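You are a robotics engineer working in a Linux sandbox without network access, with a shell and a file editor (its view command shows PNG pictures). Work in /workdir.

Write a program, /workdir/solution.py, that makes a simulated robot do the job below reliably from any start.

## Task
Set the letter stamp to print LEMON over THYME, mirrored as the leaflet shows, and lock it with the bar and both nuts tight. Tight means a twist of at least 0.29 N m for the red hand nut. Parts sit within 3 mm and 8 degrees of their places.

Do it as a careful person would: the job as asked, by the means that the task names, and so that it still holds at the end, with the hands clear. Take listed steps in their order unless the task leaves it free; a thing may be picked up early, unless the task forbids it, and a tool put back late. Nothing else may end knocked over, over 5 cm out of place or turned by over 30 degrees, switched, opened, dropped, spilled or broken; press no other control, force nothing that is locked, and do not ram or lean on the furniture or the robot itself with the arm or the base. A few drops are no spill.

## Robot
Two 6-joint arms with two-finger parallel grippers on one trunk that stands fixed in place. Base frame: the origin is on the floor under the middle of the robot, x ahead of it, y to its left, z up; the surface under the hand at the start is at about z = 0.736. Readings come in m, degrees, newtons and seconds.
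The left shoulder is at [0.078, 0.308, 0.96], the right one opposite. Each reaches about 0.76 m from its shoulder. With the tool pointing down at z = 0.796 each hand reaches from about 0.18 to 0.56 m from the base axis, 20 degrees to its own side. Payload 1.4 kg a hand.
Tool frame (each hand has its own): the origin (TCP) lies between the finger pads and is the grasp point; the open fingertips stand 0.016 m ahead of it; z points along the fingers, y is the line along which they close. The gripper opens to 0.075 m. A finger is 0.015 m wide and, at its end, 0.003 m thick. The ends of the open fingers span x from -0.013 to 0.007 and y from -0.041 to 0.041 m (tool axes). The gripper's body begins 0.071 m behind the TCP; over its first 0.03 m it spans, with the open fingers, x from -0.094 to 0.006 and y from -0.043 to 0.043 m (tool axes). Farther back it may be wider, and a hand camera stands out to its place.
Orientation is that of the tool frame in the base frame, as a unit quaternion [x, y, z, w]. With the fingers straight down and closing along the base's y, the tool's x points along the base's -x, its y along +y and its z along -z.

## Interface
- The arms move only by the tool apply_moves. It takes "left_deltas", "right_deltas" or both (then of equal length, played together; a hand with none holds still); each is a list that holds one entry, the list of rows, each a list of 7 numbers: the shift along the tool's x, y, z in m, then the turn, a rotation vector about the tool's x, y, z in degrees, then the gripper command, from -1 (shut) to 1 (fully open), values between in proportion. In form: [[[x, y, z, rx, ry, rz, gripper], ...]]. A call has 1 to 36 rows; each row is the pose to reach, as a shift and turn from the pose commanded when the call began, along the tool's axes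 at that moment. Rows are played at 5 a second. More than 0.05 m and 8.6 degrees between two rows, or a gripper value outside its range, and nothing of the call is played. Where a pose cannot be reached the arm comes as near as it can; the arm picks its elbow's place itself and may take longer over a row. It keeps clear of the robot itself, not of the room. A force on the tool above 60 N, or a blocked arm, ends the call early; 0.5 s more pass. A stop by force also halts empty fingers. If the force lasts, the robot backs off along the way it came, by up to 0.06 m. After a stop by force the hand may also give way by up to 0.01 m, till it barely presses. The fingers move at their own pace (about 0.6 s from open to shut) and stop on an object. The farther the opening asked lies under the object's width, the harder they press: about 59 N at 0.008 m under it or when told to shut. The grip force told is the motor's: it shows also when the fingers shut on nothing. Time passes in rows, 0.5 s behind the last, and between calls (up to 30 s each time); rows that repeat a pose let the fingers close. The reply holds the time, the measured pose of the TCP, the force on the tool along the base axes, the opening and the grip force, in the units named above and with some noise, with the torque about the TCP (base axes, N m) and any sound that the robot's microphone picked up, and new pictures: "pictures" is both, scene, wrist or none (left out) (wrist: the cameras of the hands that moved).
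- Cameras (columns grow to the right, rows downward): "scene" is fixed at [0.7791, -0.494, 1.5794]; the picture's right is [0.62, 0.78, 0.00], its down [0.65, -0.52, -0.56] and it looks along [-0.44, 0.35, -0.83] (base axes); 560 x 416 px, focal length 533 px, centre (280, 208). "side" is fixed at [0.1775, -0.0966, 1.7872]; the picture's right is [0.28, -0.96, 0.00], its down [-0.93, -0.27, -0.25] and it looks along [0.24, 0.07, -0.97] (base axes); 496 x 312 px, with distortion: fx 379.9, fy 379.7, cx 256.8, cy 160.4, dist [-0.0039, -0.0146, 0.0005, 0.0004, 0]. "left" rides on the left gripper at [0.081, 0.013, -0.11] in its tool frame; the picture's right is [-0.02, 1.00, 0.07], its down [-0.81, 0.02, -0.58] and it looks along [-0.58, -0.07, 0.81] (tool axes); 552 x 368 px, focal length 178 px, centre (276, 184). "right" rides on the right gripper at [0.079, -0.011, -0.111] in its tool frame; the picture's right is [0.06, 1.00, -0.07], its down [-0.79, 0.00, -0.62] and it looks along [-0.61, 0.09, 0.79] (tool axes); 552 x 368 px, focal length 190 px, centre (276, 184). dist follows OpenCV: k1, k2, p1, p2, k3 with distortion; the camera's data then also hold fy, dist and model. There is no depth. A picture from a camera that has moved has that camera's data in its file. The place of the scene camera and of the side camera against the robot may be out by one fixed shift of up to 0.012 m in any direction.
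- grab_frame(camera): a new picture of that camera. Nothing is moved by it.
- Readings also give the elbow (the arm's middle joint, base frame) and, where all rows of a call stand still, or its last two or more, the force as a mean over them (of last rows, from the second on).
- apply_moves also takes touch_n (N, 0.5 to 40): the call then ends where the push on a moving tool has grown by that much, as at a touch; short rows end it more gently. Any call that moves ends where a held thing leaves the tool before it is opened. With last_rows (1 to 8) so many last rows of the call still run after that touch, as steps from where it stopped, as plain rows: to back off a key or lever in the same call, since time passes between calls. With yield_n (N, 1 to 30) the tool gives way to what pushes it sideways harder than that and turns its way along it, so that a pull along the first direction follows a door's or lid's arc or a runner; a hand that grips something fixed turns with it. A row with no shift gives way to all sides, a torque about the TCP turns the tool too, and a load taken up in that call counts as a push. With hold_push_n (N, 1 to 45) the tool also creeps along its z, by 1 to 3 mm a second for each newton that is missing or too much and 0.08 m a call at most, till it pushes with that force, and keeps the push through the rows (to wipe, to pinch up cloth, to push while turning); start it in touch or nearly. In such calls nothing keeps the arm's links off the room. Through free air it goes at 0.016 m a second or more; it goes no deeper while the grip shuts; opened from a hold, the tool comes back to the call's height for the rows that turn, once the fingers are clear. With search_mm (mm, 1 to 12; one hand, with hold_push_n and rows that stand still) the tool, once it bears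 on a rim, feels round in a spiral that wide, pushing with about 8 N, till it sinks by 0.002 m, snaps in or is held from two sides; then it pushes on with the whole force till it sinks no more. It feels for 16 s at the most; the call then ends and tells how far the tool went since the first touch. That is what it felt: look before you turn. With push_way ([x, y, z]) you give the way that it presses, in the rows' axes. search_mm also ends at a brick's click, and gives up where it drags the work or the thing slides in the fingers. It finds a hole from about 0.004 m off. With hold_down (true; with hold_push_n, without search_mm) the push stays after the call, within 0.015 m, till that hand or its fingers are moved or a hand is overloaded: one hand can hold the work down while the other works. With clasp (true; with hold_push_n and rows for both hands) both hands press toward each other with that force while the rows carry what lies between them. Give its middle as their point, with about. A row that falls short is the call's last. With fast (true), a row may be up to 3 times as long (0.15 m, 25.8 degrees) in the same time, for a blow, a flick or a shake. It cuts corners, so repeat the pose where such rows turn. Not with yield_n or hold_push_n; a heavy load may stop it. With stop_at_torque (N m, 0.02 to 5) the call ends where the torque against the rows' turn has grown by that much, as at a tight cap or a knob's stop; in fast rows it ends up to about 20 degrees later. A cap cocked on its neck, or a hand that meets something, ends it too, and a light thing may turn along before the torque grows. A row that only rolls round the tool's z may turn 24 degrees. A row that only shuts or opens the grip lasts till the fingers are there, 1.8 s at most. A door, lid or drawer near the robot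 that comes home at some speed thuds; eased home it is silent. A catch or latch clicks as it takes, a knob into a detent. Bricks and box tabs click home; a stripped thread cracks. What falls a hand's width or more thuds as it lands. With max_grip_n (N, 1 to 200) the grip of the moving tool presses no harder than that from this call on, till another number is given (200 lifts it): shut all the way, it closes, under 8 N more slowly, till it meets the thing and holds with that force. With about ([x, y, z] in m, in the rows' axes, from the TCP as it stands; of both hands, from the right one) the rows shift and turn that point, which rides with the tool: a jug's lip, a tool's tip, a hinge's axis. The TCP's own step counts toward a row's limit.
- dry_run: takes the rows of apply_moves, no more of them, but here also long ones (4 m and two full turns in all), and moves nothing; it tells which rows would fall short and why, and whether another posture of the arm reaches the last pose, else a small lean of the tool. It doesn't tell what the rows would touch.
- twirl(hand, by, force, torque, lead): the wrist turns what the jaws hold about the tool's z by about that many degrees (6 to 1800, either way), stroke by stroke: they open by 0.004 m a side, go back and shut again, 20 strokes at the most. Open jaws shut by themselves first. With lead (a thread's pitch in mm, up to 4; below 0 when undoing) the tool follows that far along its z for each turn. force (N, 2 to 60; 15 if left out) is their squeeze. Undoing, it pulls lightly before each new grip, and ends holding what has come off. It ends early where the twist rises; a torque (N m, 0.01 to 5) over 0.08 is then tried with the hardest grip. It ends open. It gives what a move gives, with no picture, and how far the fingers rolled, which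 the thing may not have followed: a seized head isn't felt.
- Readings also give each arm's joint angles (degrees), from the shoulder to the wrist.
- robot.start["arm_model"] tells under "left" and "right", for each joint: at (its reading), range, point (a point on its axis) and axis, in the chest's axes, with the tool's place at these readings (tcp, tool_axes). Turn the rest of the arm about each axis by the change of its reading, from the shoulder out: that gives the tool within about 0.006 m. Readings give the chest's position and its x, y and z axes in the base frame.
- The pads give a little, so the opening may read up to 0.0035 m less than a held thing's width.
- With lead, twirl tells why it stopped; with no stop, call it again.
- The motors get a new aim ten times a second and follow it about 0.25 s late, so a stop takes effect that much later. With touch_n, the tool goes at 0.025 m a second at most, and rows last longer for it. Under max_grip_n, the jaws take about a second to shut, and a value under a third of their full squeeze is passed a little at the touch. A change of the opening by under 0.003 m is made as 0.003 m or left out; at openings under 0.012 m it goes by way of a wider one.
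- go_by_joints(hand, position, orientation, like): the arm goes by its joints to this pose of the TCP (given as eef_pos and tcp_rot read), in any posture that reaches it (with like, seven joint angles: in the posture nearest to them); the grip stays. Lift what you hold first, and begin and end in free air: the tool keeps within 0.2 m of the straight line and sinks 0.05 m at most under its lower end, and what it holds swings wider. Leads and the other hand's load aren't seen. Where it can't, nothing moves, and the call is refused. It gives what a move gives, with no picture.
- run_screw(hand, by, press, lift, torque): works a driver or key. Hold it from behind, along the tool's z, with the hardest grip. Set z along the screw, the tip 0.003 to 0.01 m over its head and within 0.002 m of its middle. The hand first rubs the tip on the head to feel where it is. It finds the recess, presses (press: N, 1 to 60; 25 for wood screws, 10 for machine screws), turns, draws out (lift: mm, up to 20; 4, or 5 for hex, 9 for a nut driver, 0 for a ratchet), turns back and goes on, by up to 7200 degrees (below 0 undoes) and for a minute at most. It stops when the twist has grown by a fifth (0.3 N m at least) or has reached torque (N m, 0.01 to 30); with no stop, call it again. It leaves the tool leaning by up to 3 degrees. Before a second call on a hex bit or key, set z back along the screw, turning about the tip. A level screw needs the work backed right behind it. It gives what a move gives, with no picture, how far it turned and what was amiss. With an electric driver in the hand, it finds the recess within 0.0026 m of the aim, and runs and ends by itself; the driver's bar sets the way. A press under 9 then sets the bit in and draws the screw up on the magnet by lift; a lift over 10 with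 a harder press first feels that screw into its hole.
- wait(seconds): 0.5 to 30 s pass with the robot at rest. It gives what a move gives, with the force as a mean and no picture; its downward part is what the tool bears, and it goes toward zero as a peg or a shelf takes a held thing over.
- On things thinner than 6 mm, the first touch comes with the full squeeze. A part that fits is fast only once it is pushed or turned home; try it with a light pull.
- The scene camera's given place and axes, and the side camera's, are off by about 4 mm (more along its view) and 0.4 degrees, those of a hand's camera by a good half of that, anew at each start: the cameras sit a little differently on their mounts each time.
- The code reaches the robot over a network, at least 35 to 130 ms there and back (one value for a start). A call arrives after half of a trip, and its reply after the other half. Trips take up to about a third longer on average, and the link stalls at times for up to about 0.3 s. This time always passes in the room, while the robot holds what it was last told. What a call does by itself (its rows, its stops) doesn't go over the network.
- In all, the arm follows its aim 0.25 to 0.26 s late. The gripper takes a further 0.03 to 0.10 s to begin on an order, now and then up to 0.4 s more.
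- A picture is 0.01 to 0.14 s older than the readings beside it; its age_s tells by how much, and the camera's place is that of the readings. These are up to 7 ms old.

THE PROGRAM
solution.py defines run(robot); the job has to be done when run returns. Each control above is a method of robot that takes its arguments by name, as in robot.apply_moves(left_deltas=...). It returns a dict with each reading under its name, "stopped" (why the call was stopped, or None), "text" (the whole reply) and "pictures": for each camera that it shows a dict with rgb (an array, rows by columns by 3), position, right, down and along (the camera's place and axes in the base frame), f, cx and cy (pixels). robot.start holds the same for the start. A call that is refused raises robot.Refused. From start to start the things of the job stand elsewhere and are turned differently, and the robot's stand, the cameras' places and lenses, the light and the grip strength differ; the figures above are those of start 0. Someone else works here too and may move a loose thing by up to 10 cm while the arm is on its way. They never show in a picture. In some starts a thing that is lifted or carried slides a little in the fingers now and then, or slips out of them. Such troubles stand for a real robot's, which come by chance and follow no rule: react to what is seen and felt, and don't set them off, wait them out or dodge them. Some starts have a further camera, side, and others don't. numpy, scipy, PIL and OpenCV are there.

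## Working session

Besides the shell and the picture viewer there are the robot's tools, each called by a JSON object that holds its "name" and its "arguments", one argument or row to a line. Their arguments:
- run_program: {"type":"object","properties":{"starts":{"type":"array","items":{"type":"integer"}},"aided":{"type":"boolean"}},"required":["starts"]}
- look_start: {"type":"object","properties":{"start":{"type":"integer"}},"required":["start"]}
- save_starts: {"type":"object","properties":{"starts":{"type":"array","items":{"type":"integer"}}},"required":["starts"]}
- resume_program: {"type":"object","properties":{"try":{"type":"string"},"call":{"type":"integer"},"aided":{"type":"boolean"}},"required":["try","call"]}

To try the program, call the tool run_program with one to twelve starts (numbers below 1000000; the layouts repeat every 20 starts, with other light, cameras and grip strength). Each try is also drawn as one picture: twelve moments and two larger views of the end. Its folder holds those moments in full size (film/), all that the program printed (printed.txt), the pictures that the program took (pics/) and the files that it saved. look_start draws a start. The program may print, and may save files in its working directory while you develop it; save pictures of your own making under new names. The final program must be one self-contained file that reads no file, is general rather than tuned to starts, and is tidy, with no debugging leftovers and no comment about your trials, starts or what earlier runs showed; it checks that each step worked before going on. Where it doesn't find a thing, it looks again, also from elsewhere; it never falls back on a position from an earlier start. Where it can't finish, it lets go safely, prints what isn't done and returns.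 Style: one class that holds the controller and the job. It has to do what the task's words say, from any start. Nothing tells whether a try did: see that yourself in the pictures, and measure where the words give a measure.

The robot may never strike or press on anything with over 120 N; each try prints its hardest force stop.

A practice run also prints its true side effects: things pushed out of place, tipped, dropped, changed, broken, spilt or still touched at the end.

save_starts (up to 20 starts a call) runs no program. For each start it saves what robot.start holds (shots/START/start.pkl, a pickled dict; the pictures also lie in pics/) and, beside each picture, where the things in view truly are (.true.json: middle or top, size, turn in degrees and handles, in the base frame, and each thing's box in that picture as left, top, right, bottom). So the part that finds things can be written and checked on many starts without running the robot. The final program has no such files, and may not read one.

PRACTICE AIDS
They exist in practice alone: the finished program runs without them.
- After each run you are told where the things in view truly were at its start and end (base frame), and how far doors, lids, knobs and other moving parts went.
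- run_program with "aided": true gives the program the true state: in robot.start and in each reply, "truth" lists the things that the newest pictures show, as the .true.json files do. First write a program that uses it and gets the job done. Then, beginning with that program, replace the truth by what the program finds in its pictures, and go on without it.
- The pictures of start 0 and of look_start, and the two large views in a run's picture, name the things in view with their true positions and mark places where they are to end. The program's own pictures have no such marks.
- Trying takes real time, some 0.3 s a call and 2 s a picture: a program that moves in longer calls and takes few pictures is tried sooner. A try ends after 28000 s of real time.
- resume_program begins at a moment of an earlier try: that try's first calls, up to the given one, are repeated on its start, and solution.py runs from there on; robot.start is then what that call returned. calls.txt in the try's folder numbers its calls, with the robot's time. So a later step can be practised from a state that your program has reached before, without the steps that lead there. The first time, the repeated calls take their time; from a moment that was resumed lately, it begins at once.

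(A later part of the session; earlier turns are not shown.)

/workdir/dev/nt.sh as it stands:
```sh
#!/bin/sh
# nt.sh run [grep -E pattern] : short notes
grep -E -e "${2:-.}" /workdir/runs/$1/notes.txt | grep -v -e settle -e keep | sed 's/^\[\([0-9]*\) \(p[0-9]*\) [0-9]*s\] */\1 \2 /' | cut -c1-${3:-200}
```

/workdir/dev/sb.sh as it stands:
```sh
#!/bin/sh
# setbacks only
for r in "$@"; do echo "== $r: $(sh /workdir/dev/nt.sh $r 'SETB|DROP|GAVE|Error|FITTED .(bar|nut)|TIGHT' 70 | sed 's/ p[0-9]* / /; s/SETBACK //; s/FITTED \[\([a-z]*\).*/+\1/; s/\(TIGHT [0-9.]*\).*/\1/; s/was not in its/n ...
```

{"name": "run_program", "arguments": {
  "starts": [417,361,363,364,365,366,368,369,372,374,379,367]
}}

```text
start 417: the program ran to its end; ended at 1787 s after 1022 calls; force stops 0; side effects: none; picture: runs/049_start417/film.png
truly, at the start (base frame, m): letter stamp block middle [0.647, -0.188, 0.775], turned -64.0 degrees; letter l block middle [0.528, -0.13, 0.767], turned -138.0 degrees; letter e block middle [0.435, -0.451, 0.767], turned 17.0 degrees; letter m block middle [0.455, -0.14, 0.767], turned -65.0 degrees; letter o block middle [0.554, -0.165, 0.767], turned -152.0 degrees; letter n block middle [0.524, -0.279, 0.767], turned 160.0 degrees; letter t block middle [0.472, 0.04, 0.767], turned -39.0 degrees; letter h block middle [0.57, 0.057, 0.771], turned 44.0 degrees; letter y block middle [0.556, -0.33, 0.767], turned -69.0 degrees; letter m block middle [0.476, -0.101, 0.767], turned -131.0 degrees; letter e block middle [0.49, -0.03, 0.767], turned -145.0 degrees; brass lock bar middle [0.503, -0.248, 0.754], turned -91.0 degrees; red hand nut middle [0.744, -0.217, 0.756], turned 73.0 degrees; red hand nut middle [0.47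, -0.397, 0.756], turned -107.0 degrees; letter a block middle [0.598, 0.027, 0.771], turned -91.0 degrees; long type mat middle [0.631, 0.055, 0.752], turned -85.0 degrees
truly, at the end (base frame, m): letter stamp block middle [0.464, -0.021, 0.775], turned -95.0 degrees; letter l block middle [0.45, 0.015, 0.791], turned 85.0 degrees; letter e block middle [0.479, -0.057, 0.791], turned 85.0 degrees; letter m block middle [0.48, -0.04, 0.791], turned 85.0 degrees; letter o block middle [0.445, -0.036, 0.791], turned 85.0 degrees; letter n block middle [0.444, -0.054, 0.791], turned -95.0 degrees; letter t block middle [0.485, 0.012, 0.791], turned 85.0 degrees; letter h block middle [0.484, -0.005, 0.791], turned 85.0 degrees; letter y block middle [0.482, -0.023, 0.791], turned 84.0 degrees; letter m block middle [0.447, -0.019, 0.791], turned 86.0 degrees; letter e block middle [0.448, -0.002, 0.791], turned 85.0 degrees; brass lock bar middle [0.464, -0.021, 0.787], turned -95.0 degrees; red hand nut middle [0.458, -0.095, 0.798], turned 162.0 degrees; red hand nut middle [0.471, 0.053, 0.798], turned -21.0 degrees; short type mat middle [0.627, -0.439, 0.752], turned -92.0 degrees

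start 361: the program ran to its end; ended at 1606 s after 919 calls; force stops 0; side effects: none; picture: runs/049_start361/film.png
truly, at the start (base frame, m): letter stamp block middle [0.513, -0.127, 0.756], turned -83.0 degrees; letter l block middle [0.358, 0.071, 0.748], turned -57.0 degrees; letter e block middle [0.573, -0.059, 0.748], turned 173.0 degrees; letter m block middle [0.655, -0.066, 0.748], turned -19.0 degrees; letter o block middle [0.446, 0.213, 0.752], turned 115.0 degrees; letter n block middle [0.646, -0.179, 0.748], turned -73.0 degrees; letter t block middle [0.655, 0.145, 0.748], turned 25.0 degrees; letter h block middle [0.606, -0.218, 0.748], turned 144.0 degrees; letter y block middle [0.436, -0.382, 0.748], turned 170.0 degrees; letter m block middle [0.374, 0.145, 0.748], turned -4.0 degrees; letter e block middle [0.571, -0.48, 0.748], turned 22.0 degrees; brass lock bar middle [0.391, -0.112, 0.736], turned -71.0 degrees; red hand nut middle [0.389, 0.011, 0.739], turned -8.0 degrees; red hand nut middle [0.382, -0.229, 0.739], turned 73.0 degrees; letter a block middle [0.495, 0.108, 0.752], turned -85.0 degrees; long type mat middle [0.524, 0.139, 0.734], turned -79.0 degrees
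truly, at the end (base frame, m): letter stamp block middle [0.398, -0.111, 0.756], turned -86.0 degrees; letter l block middle [0.38, -0.08, 0.772], turned 94.0 degrees; letter e block middle [0.381, -0.097, 0.772], turned 94.0 degrees; letter m block middle [0.381, -0.113, 0.772], turned 94.0 degrees; letter o block middle [0.383, -0.128, 0.772], turned 94.0 degrees; letter n block middle [0.383, -0.144, 0.772], turned -86.0 degrees; letter t block middle [0.413, -0.078, 0.772], turned 93.0 degrees; letter h block middle [0.413, -0.094, 0.772], turned -87.0 degrees; letter y block middle [0.414, -0.11, 0.772], turned 93.0 degrees; letter m block middle [0.415, -0.127, 0.772], turned 94.0 degrees; letter e block middle [0.416, -0.142, 0.772], turned 94.0 degrees; brass lock bar middle [0.398, -0.111, 0.767], turned -86.0 degrees; red hand nut middle [0.393, -0.041, 0.778], turned 38.0 degrees; red hand nut middle [0.402, -0.181, 0.778], turned -93.0 degrees; short type mat middle [0.574, -0.342, 0.734], turned -87.0 degrees; letter a block middle [0.495, 0.108, 0.752], turned -85.0 degrees

start 363: the program ran to its end; ended at 1541 s after 915 calls; force stops 0; side effects: none; picture: runs/049_start363/film.png
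truly, at the start (base frame, m): letter stamp block middle [0.527, -0.191, 0.756], turned -171.0 degrees; letter l block middle [0.352, 0.088, 0.748], turned 137.0 degrees; letter e block middle [0.413, -0.288, 0.748], turned -35.0 degrees; letter m block middle [0.358, -0.432, 0.748], turned 26.0 degrees; letter o block middle [0.415, 0.087, 0.75], turned 91.0 degrees; letter n block middle [0.509, -0.02, 0.748], turned 70.0 degrees; letter t block middle [0.364, 0.178, 0.748], turned -14.0 degrees; letter h block middle [0.654, -0.128, 0.748], turned 113.0 degrees; letter y block middle [0.421, -0.078, 0.748], turned 179.0 degrees; letter m block middle [0.699, -0.344, 0.748], turned 153.0 degrees; letter e block middle [0.526, -0.062, 0.748], turned 39.0 degrees; brass lock bar middle [0.369, -0.078, 0.736], turned -85.0 degrees; red hand nut middle [0.696, 0.133, 0.738], turned 168.0 degrees; red hand nut middle [0.316, -0.054, 0.738], turned 106.0 degrees; short type mat middle [0.536, -0.345, 0.734], turned -86.0 degrees; letter r block middle [0.534, 0.156, 0.752], turned -84.0 degrees
truly, at the end (base frame, m): letter stamp block middle [0.384, -0.103, 0.756], turned -107.0 degrees; letter l block middle [0.377, -0.067, 0.772], turned 73.0 degrees; letter e block middle [0.39, -0.139, 0.772], turned 72.0 degrees; letter m block middle [0.395, -0.123, 0.772], turned 72.0 degrees; letter o block middle [0.363, -0.113, 0.772], turned 73.0 degrees; letter n block middle [0.358, -0.129, 0.772], turned 73.0 degrees; letter t block middle [0.41, -0.077, 0.772], turned 73.0 degrees; letter h block middle [0.405, -0.092, 0.772], turned 72.0 degrees; letter y block middle [0.4, -0.108, 0.772], turned 72.0 degrees; letter m block middle [0.367, -0.098, 0.772], turned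 73.0 degrees; letter e block middle [0.372, -0.082, 0.772], turned 73.0 degrees; brass lock bar middle [0.384, -0.103, 0.767], turned -107.0 degrees; red hand nut middle [0.363, -0.171, 0.778], turned 176.0 degrees; red hand nut middle [0.405, -0.035, 0.778], turned 42.0 degrees; short type mat middle [0.536, -0.345, 0.734], turned -86.0 degrees; letter a block middle [0.468, 0.101, 0.752], turned -91.0 degrees

start 364: the program ran to its end; ended at 1600 s after 907 calls; force stops 0; side effects: none; picture: runs/049_start364/film.png
truly, at the start (base frame, m): letter stamp block middle [0.502, -0.185, 0.758], turned -52.0 degrees; letter l block middle [0.584, 0.297, 0.749], turned 169.0 degrees; letter e block middle [0.508, -0.37, 0.753], turned -148.0 degrees; letter m block middle [0.311, -0.067, 0.749], turned -145.0 degrees; letter o block middle [0.649, -0.201, 0.749], turned -63.0 degrees; letter n block middle [0.309, -0.44, 0.749], turned 66.0 degrees; letter t block middle [0.382, 0.084, 0.749], turned -86.0 degrees; letter h block middle [0.351, -0.21, 0.749], turned -66.0 degrees; letter y block middle [0.608, -0.436, 0.749], turned -25.0 degrees; letter m block middle [0.634, -0.117, 0.749], turned 180.0 degrees; letter e block middle [0.701, 0.162, 0.749], turned -118.0 degrees; brass lock bar middle [0.384, -0.105, 0.736], turned -92.0 degrees; red hand nut middle [0.4, 0.161, 0.739], turned 102.0 degrees; red hand nut middle [0.352, -0.269, 0.739], turned 124.0 degrees; letter a block middle [0.495, 0.082, 0.753], turned -98.0 degrees; long type mat middle [0.531, 0.106, 0.734], turned -92.0 degrees
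truly, at the end (base frame, m): letter stamp block middle [0.375, -0.108, 0.758], turned -89.0 degrees; letter l block middle [0.357, -0.073, 0.774], turned 91.0 degrees; letter e block middle [0.357, -0.091, 0.774], turned 90.0 degrees; letter m block middle [0.393, -0.125, 0.774], turned 90.0 degrees; letter o block middle [0.357, -0.126, 0.774], turned 90.0 degrees; letter n block middle [0.358, -0.143, 0.774], turned 90.0 degrees; letter t block middle [0.392, -0.073, 0.774], turned 90.0 degrees; letter h block middle [0.392, -0.09, 0.774], turned -90.0 degrees; letter y block middle [0.393, -0.108, 0.774], turned 91.0 degrees; letter m block middle [0.357, -0.108, 0.774], turned 90.0 degrees; letter e block middle [0.393, -0.142, 0.774], turned 91.0 degrees; brass lock bar middle [0.375, -0.108, 0.77], turned 91.0 degrees; red hand nut middle [0.374, -0.032, 0.781], turned -86.0 degrees; red hand nut middle [0.376, -0.184, 0.781], turned -3.0 degrees; short type mat middle [0.492, -0.418, 0.734], turned -84.0 degrees; letter a block middle [0.495, 0.082, 0.753], turned -98.0 degrees

start 365: the program ran to its end; ended at 1770 s after 985 calls; force stops 0; side effects: none; picture: runs/049_start365/film.png
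truly, at the start (base frame, m): letter stamp block middle [0.414, -0.191, 0.764], turned 89.0 degrees; letter l block middle [0.527, -0.134, 0.756], turned -162.0 degrees; letter e block middle [0.201, -0.368, 0.756], turned -143.0 degrees; letter m block middle [0.506, -0.101, 0.756], turned -60.0 degrees; letter o block middle [0.255, 0.115, 0.756], turned -141.0 degrees; letter n block middle [0.26, -0.388, 0.756], turned 112.0 degrees; letter t block middle [0.551, -0.231, 0.756], turned 54.0 degrees; letter h block middle [0.486, -0.522, 0.756], turned 80.0 degrees; letter y block middle [0.432, -0.073, 0.756], turned -111.0 degrees; letter m block middle [0.346, -0.098, 0.756], turned 30.0 degrees; letter e block middle [0.541, 0.044, 0.756], turned -102.0 degrees; brass lock bar middle [0.243, -0.255, 0.744], turned -94.0 degrees; red hand nut middle [0.535, 0.195, 0.746], turned -109.0 degrees; red hand nut middle [0.316, -0.208, 0.746], turned 46.0 degrees; letter a block middle [0.377, 0.044, 0.76], turned -95.0 degrees; long type mat middle [0.412, 0.069, 0.742], turned -90.0 degrees
truly, at the end (base frame, m): letter stamp block middle [0.313, -0.158, 0.764], turned 110.0 degrees; letter l block middle [0.34, -0.184, 0.78], turned -70.0 degrees; letter e block middle [0.286, -0.133, 0.78], turned -71.0 degrees; letter m block middle [0.329, -0.153, 0.78], turned -71.0 degrees; letter o block middle [0.323, -0.137, 0.78], turned -71.0 degrees; letter n block middle [0.318, -0.121, 0.78], turned -71.0 degrees; letter t block middle [0.308, -0.195, 0.78], turned -71.0 degrees; letter h block middle [0.302, -0.18, 0.78], turned -70.0 degrees; letter y block middle [0.296, -0.164, 0.78], turned -70.0 degrees; letter m block middle [0.291, -0.148, 0.78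], turned -70.0 degrees; letter e block middle [0.334, -0.168, 0.78], turned -70.0 degrees; brass lock bar middle [0.313, -0.158, 0.776], turned -71.0 degrees; red hand nut middle [0.289, -0.09, 0.786], turned -43.0 degrees; red hand nut middle [0.337, -0.226, 0.786], turned -30.0 degrees; short type mat middle [0.412, -0.406, 0.742], turned -90.0 degrees; letter r block middle [0.447, 0.094, 0.76], turned -88.0 degrees

start 366: the program ran to its end; ended at 1831 s after 1006 calls; force stops 0; side effects: none; picture: runs/049_start366/film.png
truly, at the start (base frame, m): letter stamp block middle [0.546, -0.028, 0.764], turned -172.0 degrees; letter l block middle [0.702, -0.281, 0.756], turned 93.0 degrees; letter e block middle [0.461, 0.337, 0.756], turned 179.0 degrees; letter m block middle [0.489, -0.119, 0.756], turned 120.0 degrees; letter o block middle [0.625, 0.183, 0.756], turned 4.0 degrees; letter n block middle [0.507, -0.477, 0.756], turned -146.0 degrees; letter t block middle [0.672, 0.09, 0.756], turned -4.0 degrees; letter h block middle [0.353, 0.039, 0.756], turned 23.0 degrees; letter y block middle [0.432, -0.195, 0.756], turned -65.0 degrees; letter m block middle [0.353, 0.106, 0.756], turned -10.0 degrees; letter e block middle [0.691, 0.229, 0.756], turned 29.0 degrees; brass lock bar middle [0.404, -0.059, 0.743], turned -89.0 degrees; red hand nut middle [0.385, -0.216, 0.745], turned -38.0 degrees; red hand nut middle [0.381, -0.336, 0.745], turned 74.0 degrees; short type mat middle [0.566, -0.303, 0.741], turned -85.0 degrees; letter a block middle [0.489, 0.142, 0.76], turned -90.0 degrees
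truly, at the end (base frame, m): letter stamp block middle [0.448, -0.049, 0.764], turned 132.0 degrees; letter l block middle [0.484, -0.062, 0.781], turned -48.0 degrees; letter e block middle [0.412, -0.036, 0.781], turned -48.0 degrees; letter m block middle [0.461, -0.037, 0.781], turned -47.0 degrees; letter o block middle [0.45, -0.025, 0.781], turned -48.0 degrees; letter n block middle [0.438, -0.011, 0.781], turned -47.0 degrees; letter t block middle [0.458, -0.086, 0.781], turned -48.0 degrees; letter h block middle [0.446, -0.074, 0.781], turned -48.0 degrees; letter y block middle [0.435, -0.061, 0.781], turned -48.0 degrees; letter m block middle [0.424, -0.048, 0.781], turned -48.0 degrees; letter e block middle [0.473, -0.049, 0.781], turned -48.0 degrees; brass lock bar middle [0.448, -0.049, 0.776], turned 133.0 degrees; red hand nut middle [0.398, 0.007, 0.787], turned -18.0 degrees; red hand nut middle [0.498, -0.104, 0.787], turned 84.0 degrees; letter a block middle [0.489, 0.142, 0.76], turned -90.0 degrees; short type mat middle [0.566, -0.303, 0.741], turned -85.0 degrees

start 368: the program ran to its end; ended at 1115 s after 664 calls; force stops 0; side effects: none; picture: runs/049_start368/film.png
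truly, at the start (base frame, m): letter stamp block middle [0.498, -0.089, 0.764], turned -81.0 degrees; letter l block middle [0.58, -0.216, 0.755], turned 131.0 degrees; letter e block middle [0.383, -0.356, 0.755], turned 160.0 degrees; letter m block middle [0.41, -0.019, 0.755], turned -153.0 degrees; letter o block middle [0.637, 0.232, 0.755], turned 2.0 degrees; letter n block middle [0.334, 0.033, 0.755], turned -86.0 degrees; letter t block middle [0.612, -0.182, 0.755], turned 26.0 degrees; letter h block middle [0.35, -0.24, 0.755], turned 47.0 degrees; letter y block middle [0.431, 0.246, 0.759], turned 107.0 degrees; letter m block middle [0.6, -0.073, 0.755], turned -138.0 degrees; letter e block middle [0.54, -0.424, 0.759], turned 54.0 degrees; brass lock bar middle [0.402, -0.136, 0.742], turned -101.0 degrees; red hand nut middle [0.326, -0.132, 0.745], turned -38.0 degrees; red hand nut middle [0.469, -0.229, 0.745], turned 126.0 degrees; letter a block middle [0.474, 0.122, 0.759], turned -92.0 degrees; short type mat middle [0.562, -0.355, 0.74], turned -95.0 degrees
truly, at the end (base frame, m): letter stamp block middle [0.515, -0.093, 0.764], turned -78.0 degrees; letter l block middle [0.493, -0.063, 0.783], turned 102.0 degrees; letter e block middle [0.383, -0.356, 0.755], turned 160.0 degrees; letter m block middle [0.41, -0.019, 0.755], turned -153.0 degrees; letter o block middle [0.501, -0.114, 0.78], turned 102.0 degrees; letter n block middle [0.501, -0.131, 0.778], turned 101.0 degrees; letter t block middle [0.612, -0.182, 0.755], turned 26.0 degrees; letter h block middle [0.35, -0.24, 0.755], turned 47.0 degrees; letter y block middle [0.431, 0.246, 0.759], turned 107.0 degrees; letter m block middle [0.509, -0.095, 0.78], turned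 100.0 degrees; letter e block middle [0.505, -0.078, 0.78], turned 102.0 degrees; brass lock bar middle [0.402, -0.136, 0.742], turned -101.0 degrees; red hand nut middle [0.326, -0.132, 0.745], turned -38.0 degrees; red hand nut middle [0.469, -0.229, 0.745], turned 126.0 degrees; short type mat middle [0.562, -0.355, 0.74], turned -95.0 degrees; letter a block middle [0.474, 0.122, 0.759], turned -92.0 degrees
Not done, as no N was found: N, T, H, Y, M, E, bar, nut, nut

start 369: the program ran to its end; ended at 1723 s after 956 calls; force stops 0; side effects: none; picture: runs/049_start369/film.png
truly, at the start (base frame, m): letter stamp block middle [0.55, 0.04, 0.761], turned 175.0 degrees; letter l block middle [0.484, 0.151, 0.757], turned -157.0 degrees; letter e block middle [0.385, 0.284, 0.753], turned 111.0 degrees; letter m block middle [0.6, 0.332, 0.757], turned -157.0 degrees; letter o block middle [0.701, 0.312, 0.753], turned -37.0 degrees; letter n block middle [0.354, -0.188, 0.753], turned 44.0 degrees; letter t block middle [0.394, -0.329, 0.753], turned -66.0 degrees; letter h block middle [0.399, 0.084, 0.753], turned -8.0 degrees; letter y block middle [0.535, -0.155, 0.757], turned 106.0 degrees; letter m block middle [0.473, -0.192, 0.756], turned 68.0 degrees; letter e block middle [0.549, 0.388, 0.753], turned 111.0 degrees; brass lock bar middle [0.406, -0.072, 0.74], turned -88.0 degrees; red hand nut middle [0.561, -0.055, 0.742], turned -8.0 degrees; red hand nut middle [0.425, -0.269, 0.742], turned -96.0 degrees; letter a block middle [0.512, 0.208, 0.757], turned -90.0 degrees; long type mat middle [0.544, 0.236, 0.737], turned -84.0 degrees
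truly, at the end (base frame, m): letter stamp block middle [0.421, 0.006, 0.761], turned -118.0 degrees; letter l block middle [0.421, 0.045, 0.778], turned 62.0 degrees; letter e block middle [0.421, -0.034, 0.778], turned 62.0 degrees; letter m block middle [0.404, 0.015, 0.778], turned 62.0 degrees; letter o block middle [0.397, -0.001, 0.778], turned -118.0 degrees; letter n block middle [0.388, -0.017, 0.778], turned 62.0 degrees; letter t block middle [0.453, 0.029, 0.778], turned 62.0 degrees; letter h block middle [0.445, 0.013, 0.778], turned 62.0 degrees; letter y block middle [0.437, -0.003, 0.778], turned 62.0 degrees; letter m block middle [0.429, -0.018, 0.778], turned 62.0 degrees; letter e block middle [0.413, 0.03, 0.778], turned 62.0 degrees; brass lock bar middle [0.421, 0.006, 0.774], turned 62.0 degrees; red hand nut middle [0.456, 0.073, 0.785], turned -172.0 degrees; red hand nut middle [0.385, -0.062, 0.785], turned -94.0 degrees; letter a block middle [0.512, 0.208, 0.757], turned -90.0 degrees; long type mat middle [0.544, 0.236, 0.737], turned -84.0 degrees

start 372: the program ran to its end; ended at 1847 s after 1011 calls; force stops 0; side effects: none; picture: runs/049_start372/film.png
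truly, at the start (base frame, m): letter stamp block middle [0.522, 0.033, 0.766], turned 89.0 degrees; letter l block middle [0.673, -0.286, 0.757], turned -25.0 degrees; letter e block middle [0.455, 0.234, 0.761], turned 90.0 degrees; letter m block middle [0.323, 0.094, 0.757], turned -145.0 degrees; letter o block middle [0.527, -0.265, 0.761], turned 66.0 degrees; letter n block middle [0.447, 0.406, 0.761], turned 67.0 degrees; letter t block middle [0.428, -0.196, 0.757], turned -113.0 degrees; letter h block middle [0.673, -0.105, 0.757], turned 173.0 degrees; letter y block middle [0.669, 0.076, 0.757], turned -170.0 degrees; letter m block middle [0.316, 0.319, 0.757], turned 106.0 degrees; letter e block middle [0.445, 0.129, 0.757], turned 120.0 degrees; brass lock bar middle [0.385, -0.016, 0.745], turned -111.0 degrees; red hand nut middle [0.355, 0.226, 0.747], turned -162.0 degrees; red hand nut middle [0.673, 0.012, 0.747], turned -75.0 degrees; letter a block middle [0.474, 0.3, 0.761], turned -88.0 degrees; long type mat middle [0.505, 0.329, 0.743], turned -83.0 degrees
truly, at the end (base frame, m): letter stamp block middle [0.396, 0.002, 0.766], turned 101.0 degrees; letter l block middle [0.419, -0.028, 0.782], turned -78.0 degrees; letter e block middle [0.372, 0.03, 0.782], turned -79.0 degrees; letter m block middle [0.412, 0.005, 0.782], turned -78.0 degrees; letter o block middle [0.41, 0.021, 0.782], turned 101.0 degrees; letter n block middle [0.406, 0.038, 0.782], turned -79.0 degrees; letter t block middle [0.385, -0.035, 0.782], turned -78.0 degrees; letter h block middle [0.382, -0.018, 0.782], turned 102.0 degrees; letter y block middle [0.379, -0.002, 0.782], turned -78.0 degrees; letter m block middle [0.375, 0.014, 0.782], turned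 -79.0 degrees; letter e block middle [0.416, -0.012, 0.782], turned -79.0 degrees; brass lock bar middle [0.396, 0.001, 0.777], turned 101.0 degrees; red hand nut middle [0.41, -0.07, 0.788], turned 35.0 degrees; red hand nut middle [0.381, 0.073, 0.788], turned 154.0 degrees; letter a block middle [0.474, 0.3, 0.761], turned -88.0 degrees; long type mat middle [0.505, 0.329, 0.743], turned -83.0 degrees

start 374: the program ran to its end; ended at 2086 s after 1158 calls; force stops 0; side effects: none; picture: runs/049_start374/film.png
truly, at the start (base frame, m): letter stamp block middle [0.549, -0.13, 0.759], turned -162.0 degrees; letter l block middle [0.657, 0.257, 0.742], turned 43.0 degrees; letter e block middle [0.397, -0.046, 0.751], turned -103.0 degrees; letter m block middle [0.332, -0.021, 0.751], turned 55.0 degrees; letter o block middle [0.503, 0.027, 0.751], turned -62.0 degrees; letter n block middle [0.361, -0.255, 0.751], turned 147.0 degrees; letter t block middle [0.444, 0.191, 0.751], turned 85.0 degrees; letter h block middle [0.37, 0.148, 0.751], turned 18.0 degrees; letter y block middle [0.428, 0.001, 0.751], turned 90.0 degrees; letter m block middle [0.381, -0.349, 0.751], turned 99.0 degrees; letter e block middle [0.447, -0.268, 0.751], turned 86.0 degrees; brass lock bar middle [0.428, -0.163, 0.739], turned -77.0 degrees; red hand nut middle [0.433, 0.054, 0.742], turned 138.0 degrees; red hand nut middle [0.377, -0.172, 0.742], turned -95.0 degrees; short type mat middle [0.558, -0.346, 0.738], turned -87.0 degrees; letter a block middle [0.535, 0.146, 0.755], turned -92.0 degrees
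truly, at the end (base frame, m): letter stamp block middle [0.427, -0.077, 0.759], turned 103.0 degrees; letter l block middle [0.45, -0.103, 0.774], turned -77.0 degrees; letter e block middle [0.404, -0.05, 0.774], turned -77.0 degrees; letter m block middle [0.408, -0.065, 0.774], turned -77.0 degrees; letter o block middle [0.44, -0.058, 0.774], turned 103.0 degrees; letter n block middle [0.436, -0.042, 0.774], turned 102.0 degrees; letter t block middle [0.418, -0.11, 0.774], turned -77.0 degrees; letter h block middle [0.414, -0.095, 0.774], turned -77.0 degrees; letter y block middle [0.411, -0.08, 0.774], turned -77.0 degrees; letter m block middle [0.443, -0.073, 0.774], turned -77.0 degrees; letter e block middle [0.446, -0.088, 0.774], turned -77.0 degrees; brass lock bar middle [0.427, -0.077, 0.77], turned -77.0 degrees; red hand nut middle [0.442, -0.143, 0.779], turned -95.0 degrees; red hand nut middle [0.412, -0.01, 0.779], turned 118.0 degrees; short type mat middle [0.558, -0.346, 0.738], turned -87.0 degrees; letter a block middle [0.535, 0.146, 0.755], turned -91.0 degrees

start 379: the program ran to its end; ended at 1585 s after 873 calls; force stops 0; side effects: none; picture: runs/049_start379/film.png
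truly, at the start (base frame, m): letter stamp block middle [0.42, -0.045, 0.758], turned -110.0 degrees; letter l block middle [0.244, 0.255, 0.75], turned -135.0 degrees; letter e block middle [0.582, 0.084, 0.75], turned 8.0 degrees; letter m block middle [0.548, -0.177, 0.754], turned -18.0 degrees; letter o block middle [0.505, 0.141, 0.754], turned 177.0 degrees; letter n block middle [0.321, 0.064, 0.75], turned 33.0 degrees; letter t block middle [0.617, 0.181, 0.75], turned 86.0 degrees; letter h block middle [0.422, -0.187, 0.754], turned 19.0 degrees; letter y block middle [0.369, 0.136, 0.754], turned 31.0 degrees; letter m block middle [0.319, -0.257, 0.75], turned -167.0 degrees; letter e block middle [0.549, -0.046, 0.75], turned -46.0 degrees; brass lock bar middle [0.294, -0.075, 0.738], turned -97.0 degrees; red hand nut middle [0.514, 0.386, 0.74], turned -161.0 degrees; red hand nut middle [0.484, -0.41, 0.74], turned 134.0 degrees; letter a block middle [0.401, 0.18, 0.754], turned -87.0 degrees; long type mat middle [0.432, 0.21, 0.736], turned -82.0 degrees
truly, at the end (base frame, m): letter stamp block middle [0.404, -0.076, 0.758], turned -120.0 degrees; letter l block middle [0.406, -0.04, 0.773], turned 60.0 degrees; letter e block middle [0.402, -0.112, 0.773], turned 59.0 degrees; letter m block middle [0.41, -0.098, 0.773], turned 60.0 degrees; letter o block middle [0.382, -0.081, 0.773], turned 60.0 degrees; letter n block middle [0.374, -0.095, 0.773], turned -120.0 degrees; letter t block middle [0.434, -0.057, 0.773], turned 60.0 degrees; letter h block middle [0.426, -0.071, 0.773], turned 60.0 degrees; letter y block middle [0.418, -0.085, 0.773], turned 60.0 degrees; letter m block middle [0.39, -0.068, 0.773], turned 60.0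 degrees; letter e block middle [0.398, -0.054, 0.773], turned 60.0 degrees; brass lock bar middle [0.404, -0.076, 0.769], turned -120.0 degrees; red hand nut middle [0.369, -0.137, 0.779], turned -24.0 degrees; red hand nut middle [0.439, -0.015, 0.779], turned 97.0 degrees; letter a block middle [0.401, 0.18, 0.754], turned -87.0 degrees; letter r block middle [0.463, 0.24, 0.754], turned -80.0 degrees

start 367: the program ran to its end; ended at 1881 s after 1078 calls; force stops 1, the hardest at 60 N; side effects: none; picture: runs/049_start367/film.png
truly, at the start (base frame, m): letter stamp block middle [0.522, -0.1, 0.755], turned -95.0 degrees; letter l block middle [0.562, 0.038, 0.747], turned 25.0 degrees; letter e block middle [0.415, -0.222, 0.751], turned 135.0 degrees; letter m block middle [0.416, -0.091, 0.747], turned -145.0 degrees; letter o block middle [0.402, 0.144, 0.747], turned -105.0 degrees; letter n block middle [0.425, 0.072, 0.747], turned 95.0 degrees; letter t block middle [0.593, 0.004, 0.747], turned -5.0 degrees; letter h block middle [0.424, -0.054, 0.747], turned 62.0 degrees; letter y block middle [0.32, -0.196, 0.747], turned -11.0 degrees; letter m block middle [0.349, 0.14, 0.747], turned -87.0 degrees; letter e block middle [0.514, -0.327, 0.751], turned -125.0 degrees; brass lock bar middle [0.373, -0.005, 0.734], turned -88.0 degrees; red hand nut middle [0.365, 0.312, 0.737], turned -125.0 degrees; red hand nut middle [0.577, -0.212, 0.737], turned -30.0 degrees; letter a block middle [0.503, 0.161, 0.751], turned -98.0 degrees; long type mat middle [0.54, 0.185, 0.732], turned -93.0 degrees
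truly, at the end (base frame, m): letter stamp block middle [0.383, -0.126, 0.755], turned -70.0 degrees; letter l block middle [0.356, -0.102, 0.771], turned 110.0 degrees; letter e block middle [0.411, -0.151, 0.771], turned 110.0 degrees; letter m block middle [0.367, -0.132, 0.771], turned 110.0 degrees; letter o block middle [0.373, -0.147, 0.771], turned -70.0 degrees; letter n block middle [0.379, -0.163, 0.771], turned 110.0 degrees; letter t block middle [0.388, -0.09, 0.771], turned 110.0 degrees; letter h block middle [0.393, -0.105, 0.771], turned 110.0 degrees; letter y block middle [0.399, -0.12, 0.771], turned 111.0 degrees; letter m block middle [0.405, -0.136, 0.771], turned 110.0 degrees; letter e block middle [0.362, -0.117, 0.771], turned 110.0 degrees; brass lock bar middle [0.383, -0.127, 0.766], turned 110.0 degrees; red hand nut middle [0.408, -0.193, 0.776], turned -71.0 degrees; red hand nut middle [0.358, -0.059, 0.776], turned -49.0 degrees; short type mat middle [0.416, -0.306, 0.732], turned -65.0 degrees; letter a block middle [0.503, 0.161, 0.751], turned -98.0 degrees
```

```bash
cd /workdir && sh dev/sb.sh $(ls runs | grep ^049) 2>&1 | cut -c1-220 | head -80
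```

```text
== 049_start361: 611 +bar;654 +nut;762 TIGHT 0.43;800 +nut;912 TIGHT 0.44;
== 049_start363: 584 +bar;629 +nut;734 TIGHT 0.49;803 +nut;908 TIGHT 0.43;
== 049_start364: 538 a part not in place;619 +bar;654 +nut;756 TIGHT 0.54;796 +nut;900 TIGHT 0.44;
== 049_start365: 636 +bar;678 +nut;803 TIGHT 0.45;856 +nut;980 TIGHT 0.42;
== 049_start366: 653 +bar;705 +nut;824 TIGHT 0.5;863 +nut;999 TIGHT 0.43;
== 049_start367: 567 the place was not free;571 the place was not free;576 the place was not free;625 stopped in row 6 (right hand): the force on the tool ;657 the stamp not in place;717 +bar;754 +nut;881 TIGHT 0.48;946 
== 049_start368: 327 a part not in seat;327 DROPPED N;381 the hand was hindered;388 the hand was hindered;391 a part not in place;662 GAVE UP no N was found;
== 049_start369: 80 a part not in place;575 +bar;656 +nut;777 TIGHT 0.51;830 +nut;950 TIGHT 0.43;
== 049_start372: 639 +bar;702 +nut;819 TIGHT 0.49;890 +nut;1004 TIGHT 0.43;
== 049_start374: 621 the grip missed;716 +bar;829 +nut;948 TIGHT 0.45;1031 +nut;1151 TIGHT 0.45;
== 049_start379: 544 +bar;577 +nut;683 TIGHT 0.43;750 +nut;866 TIGHT 0.43;
== 049_start417: 470 the grip missed;648 +bar;739 +nut;845 TIGHT 0.46;912 +nut;1012 TIGHT 0.43;
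```

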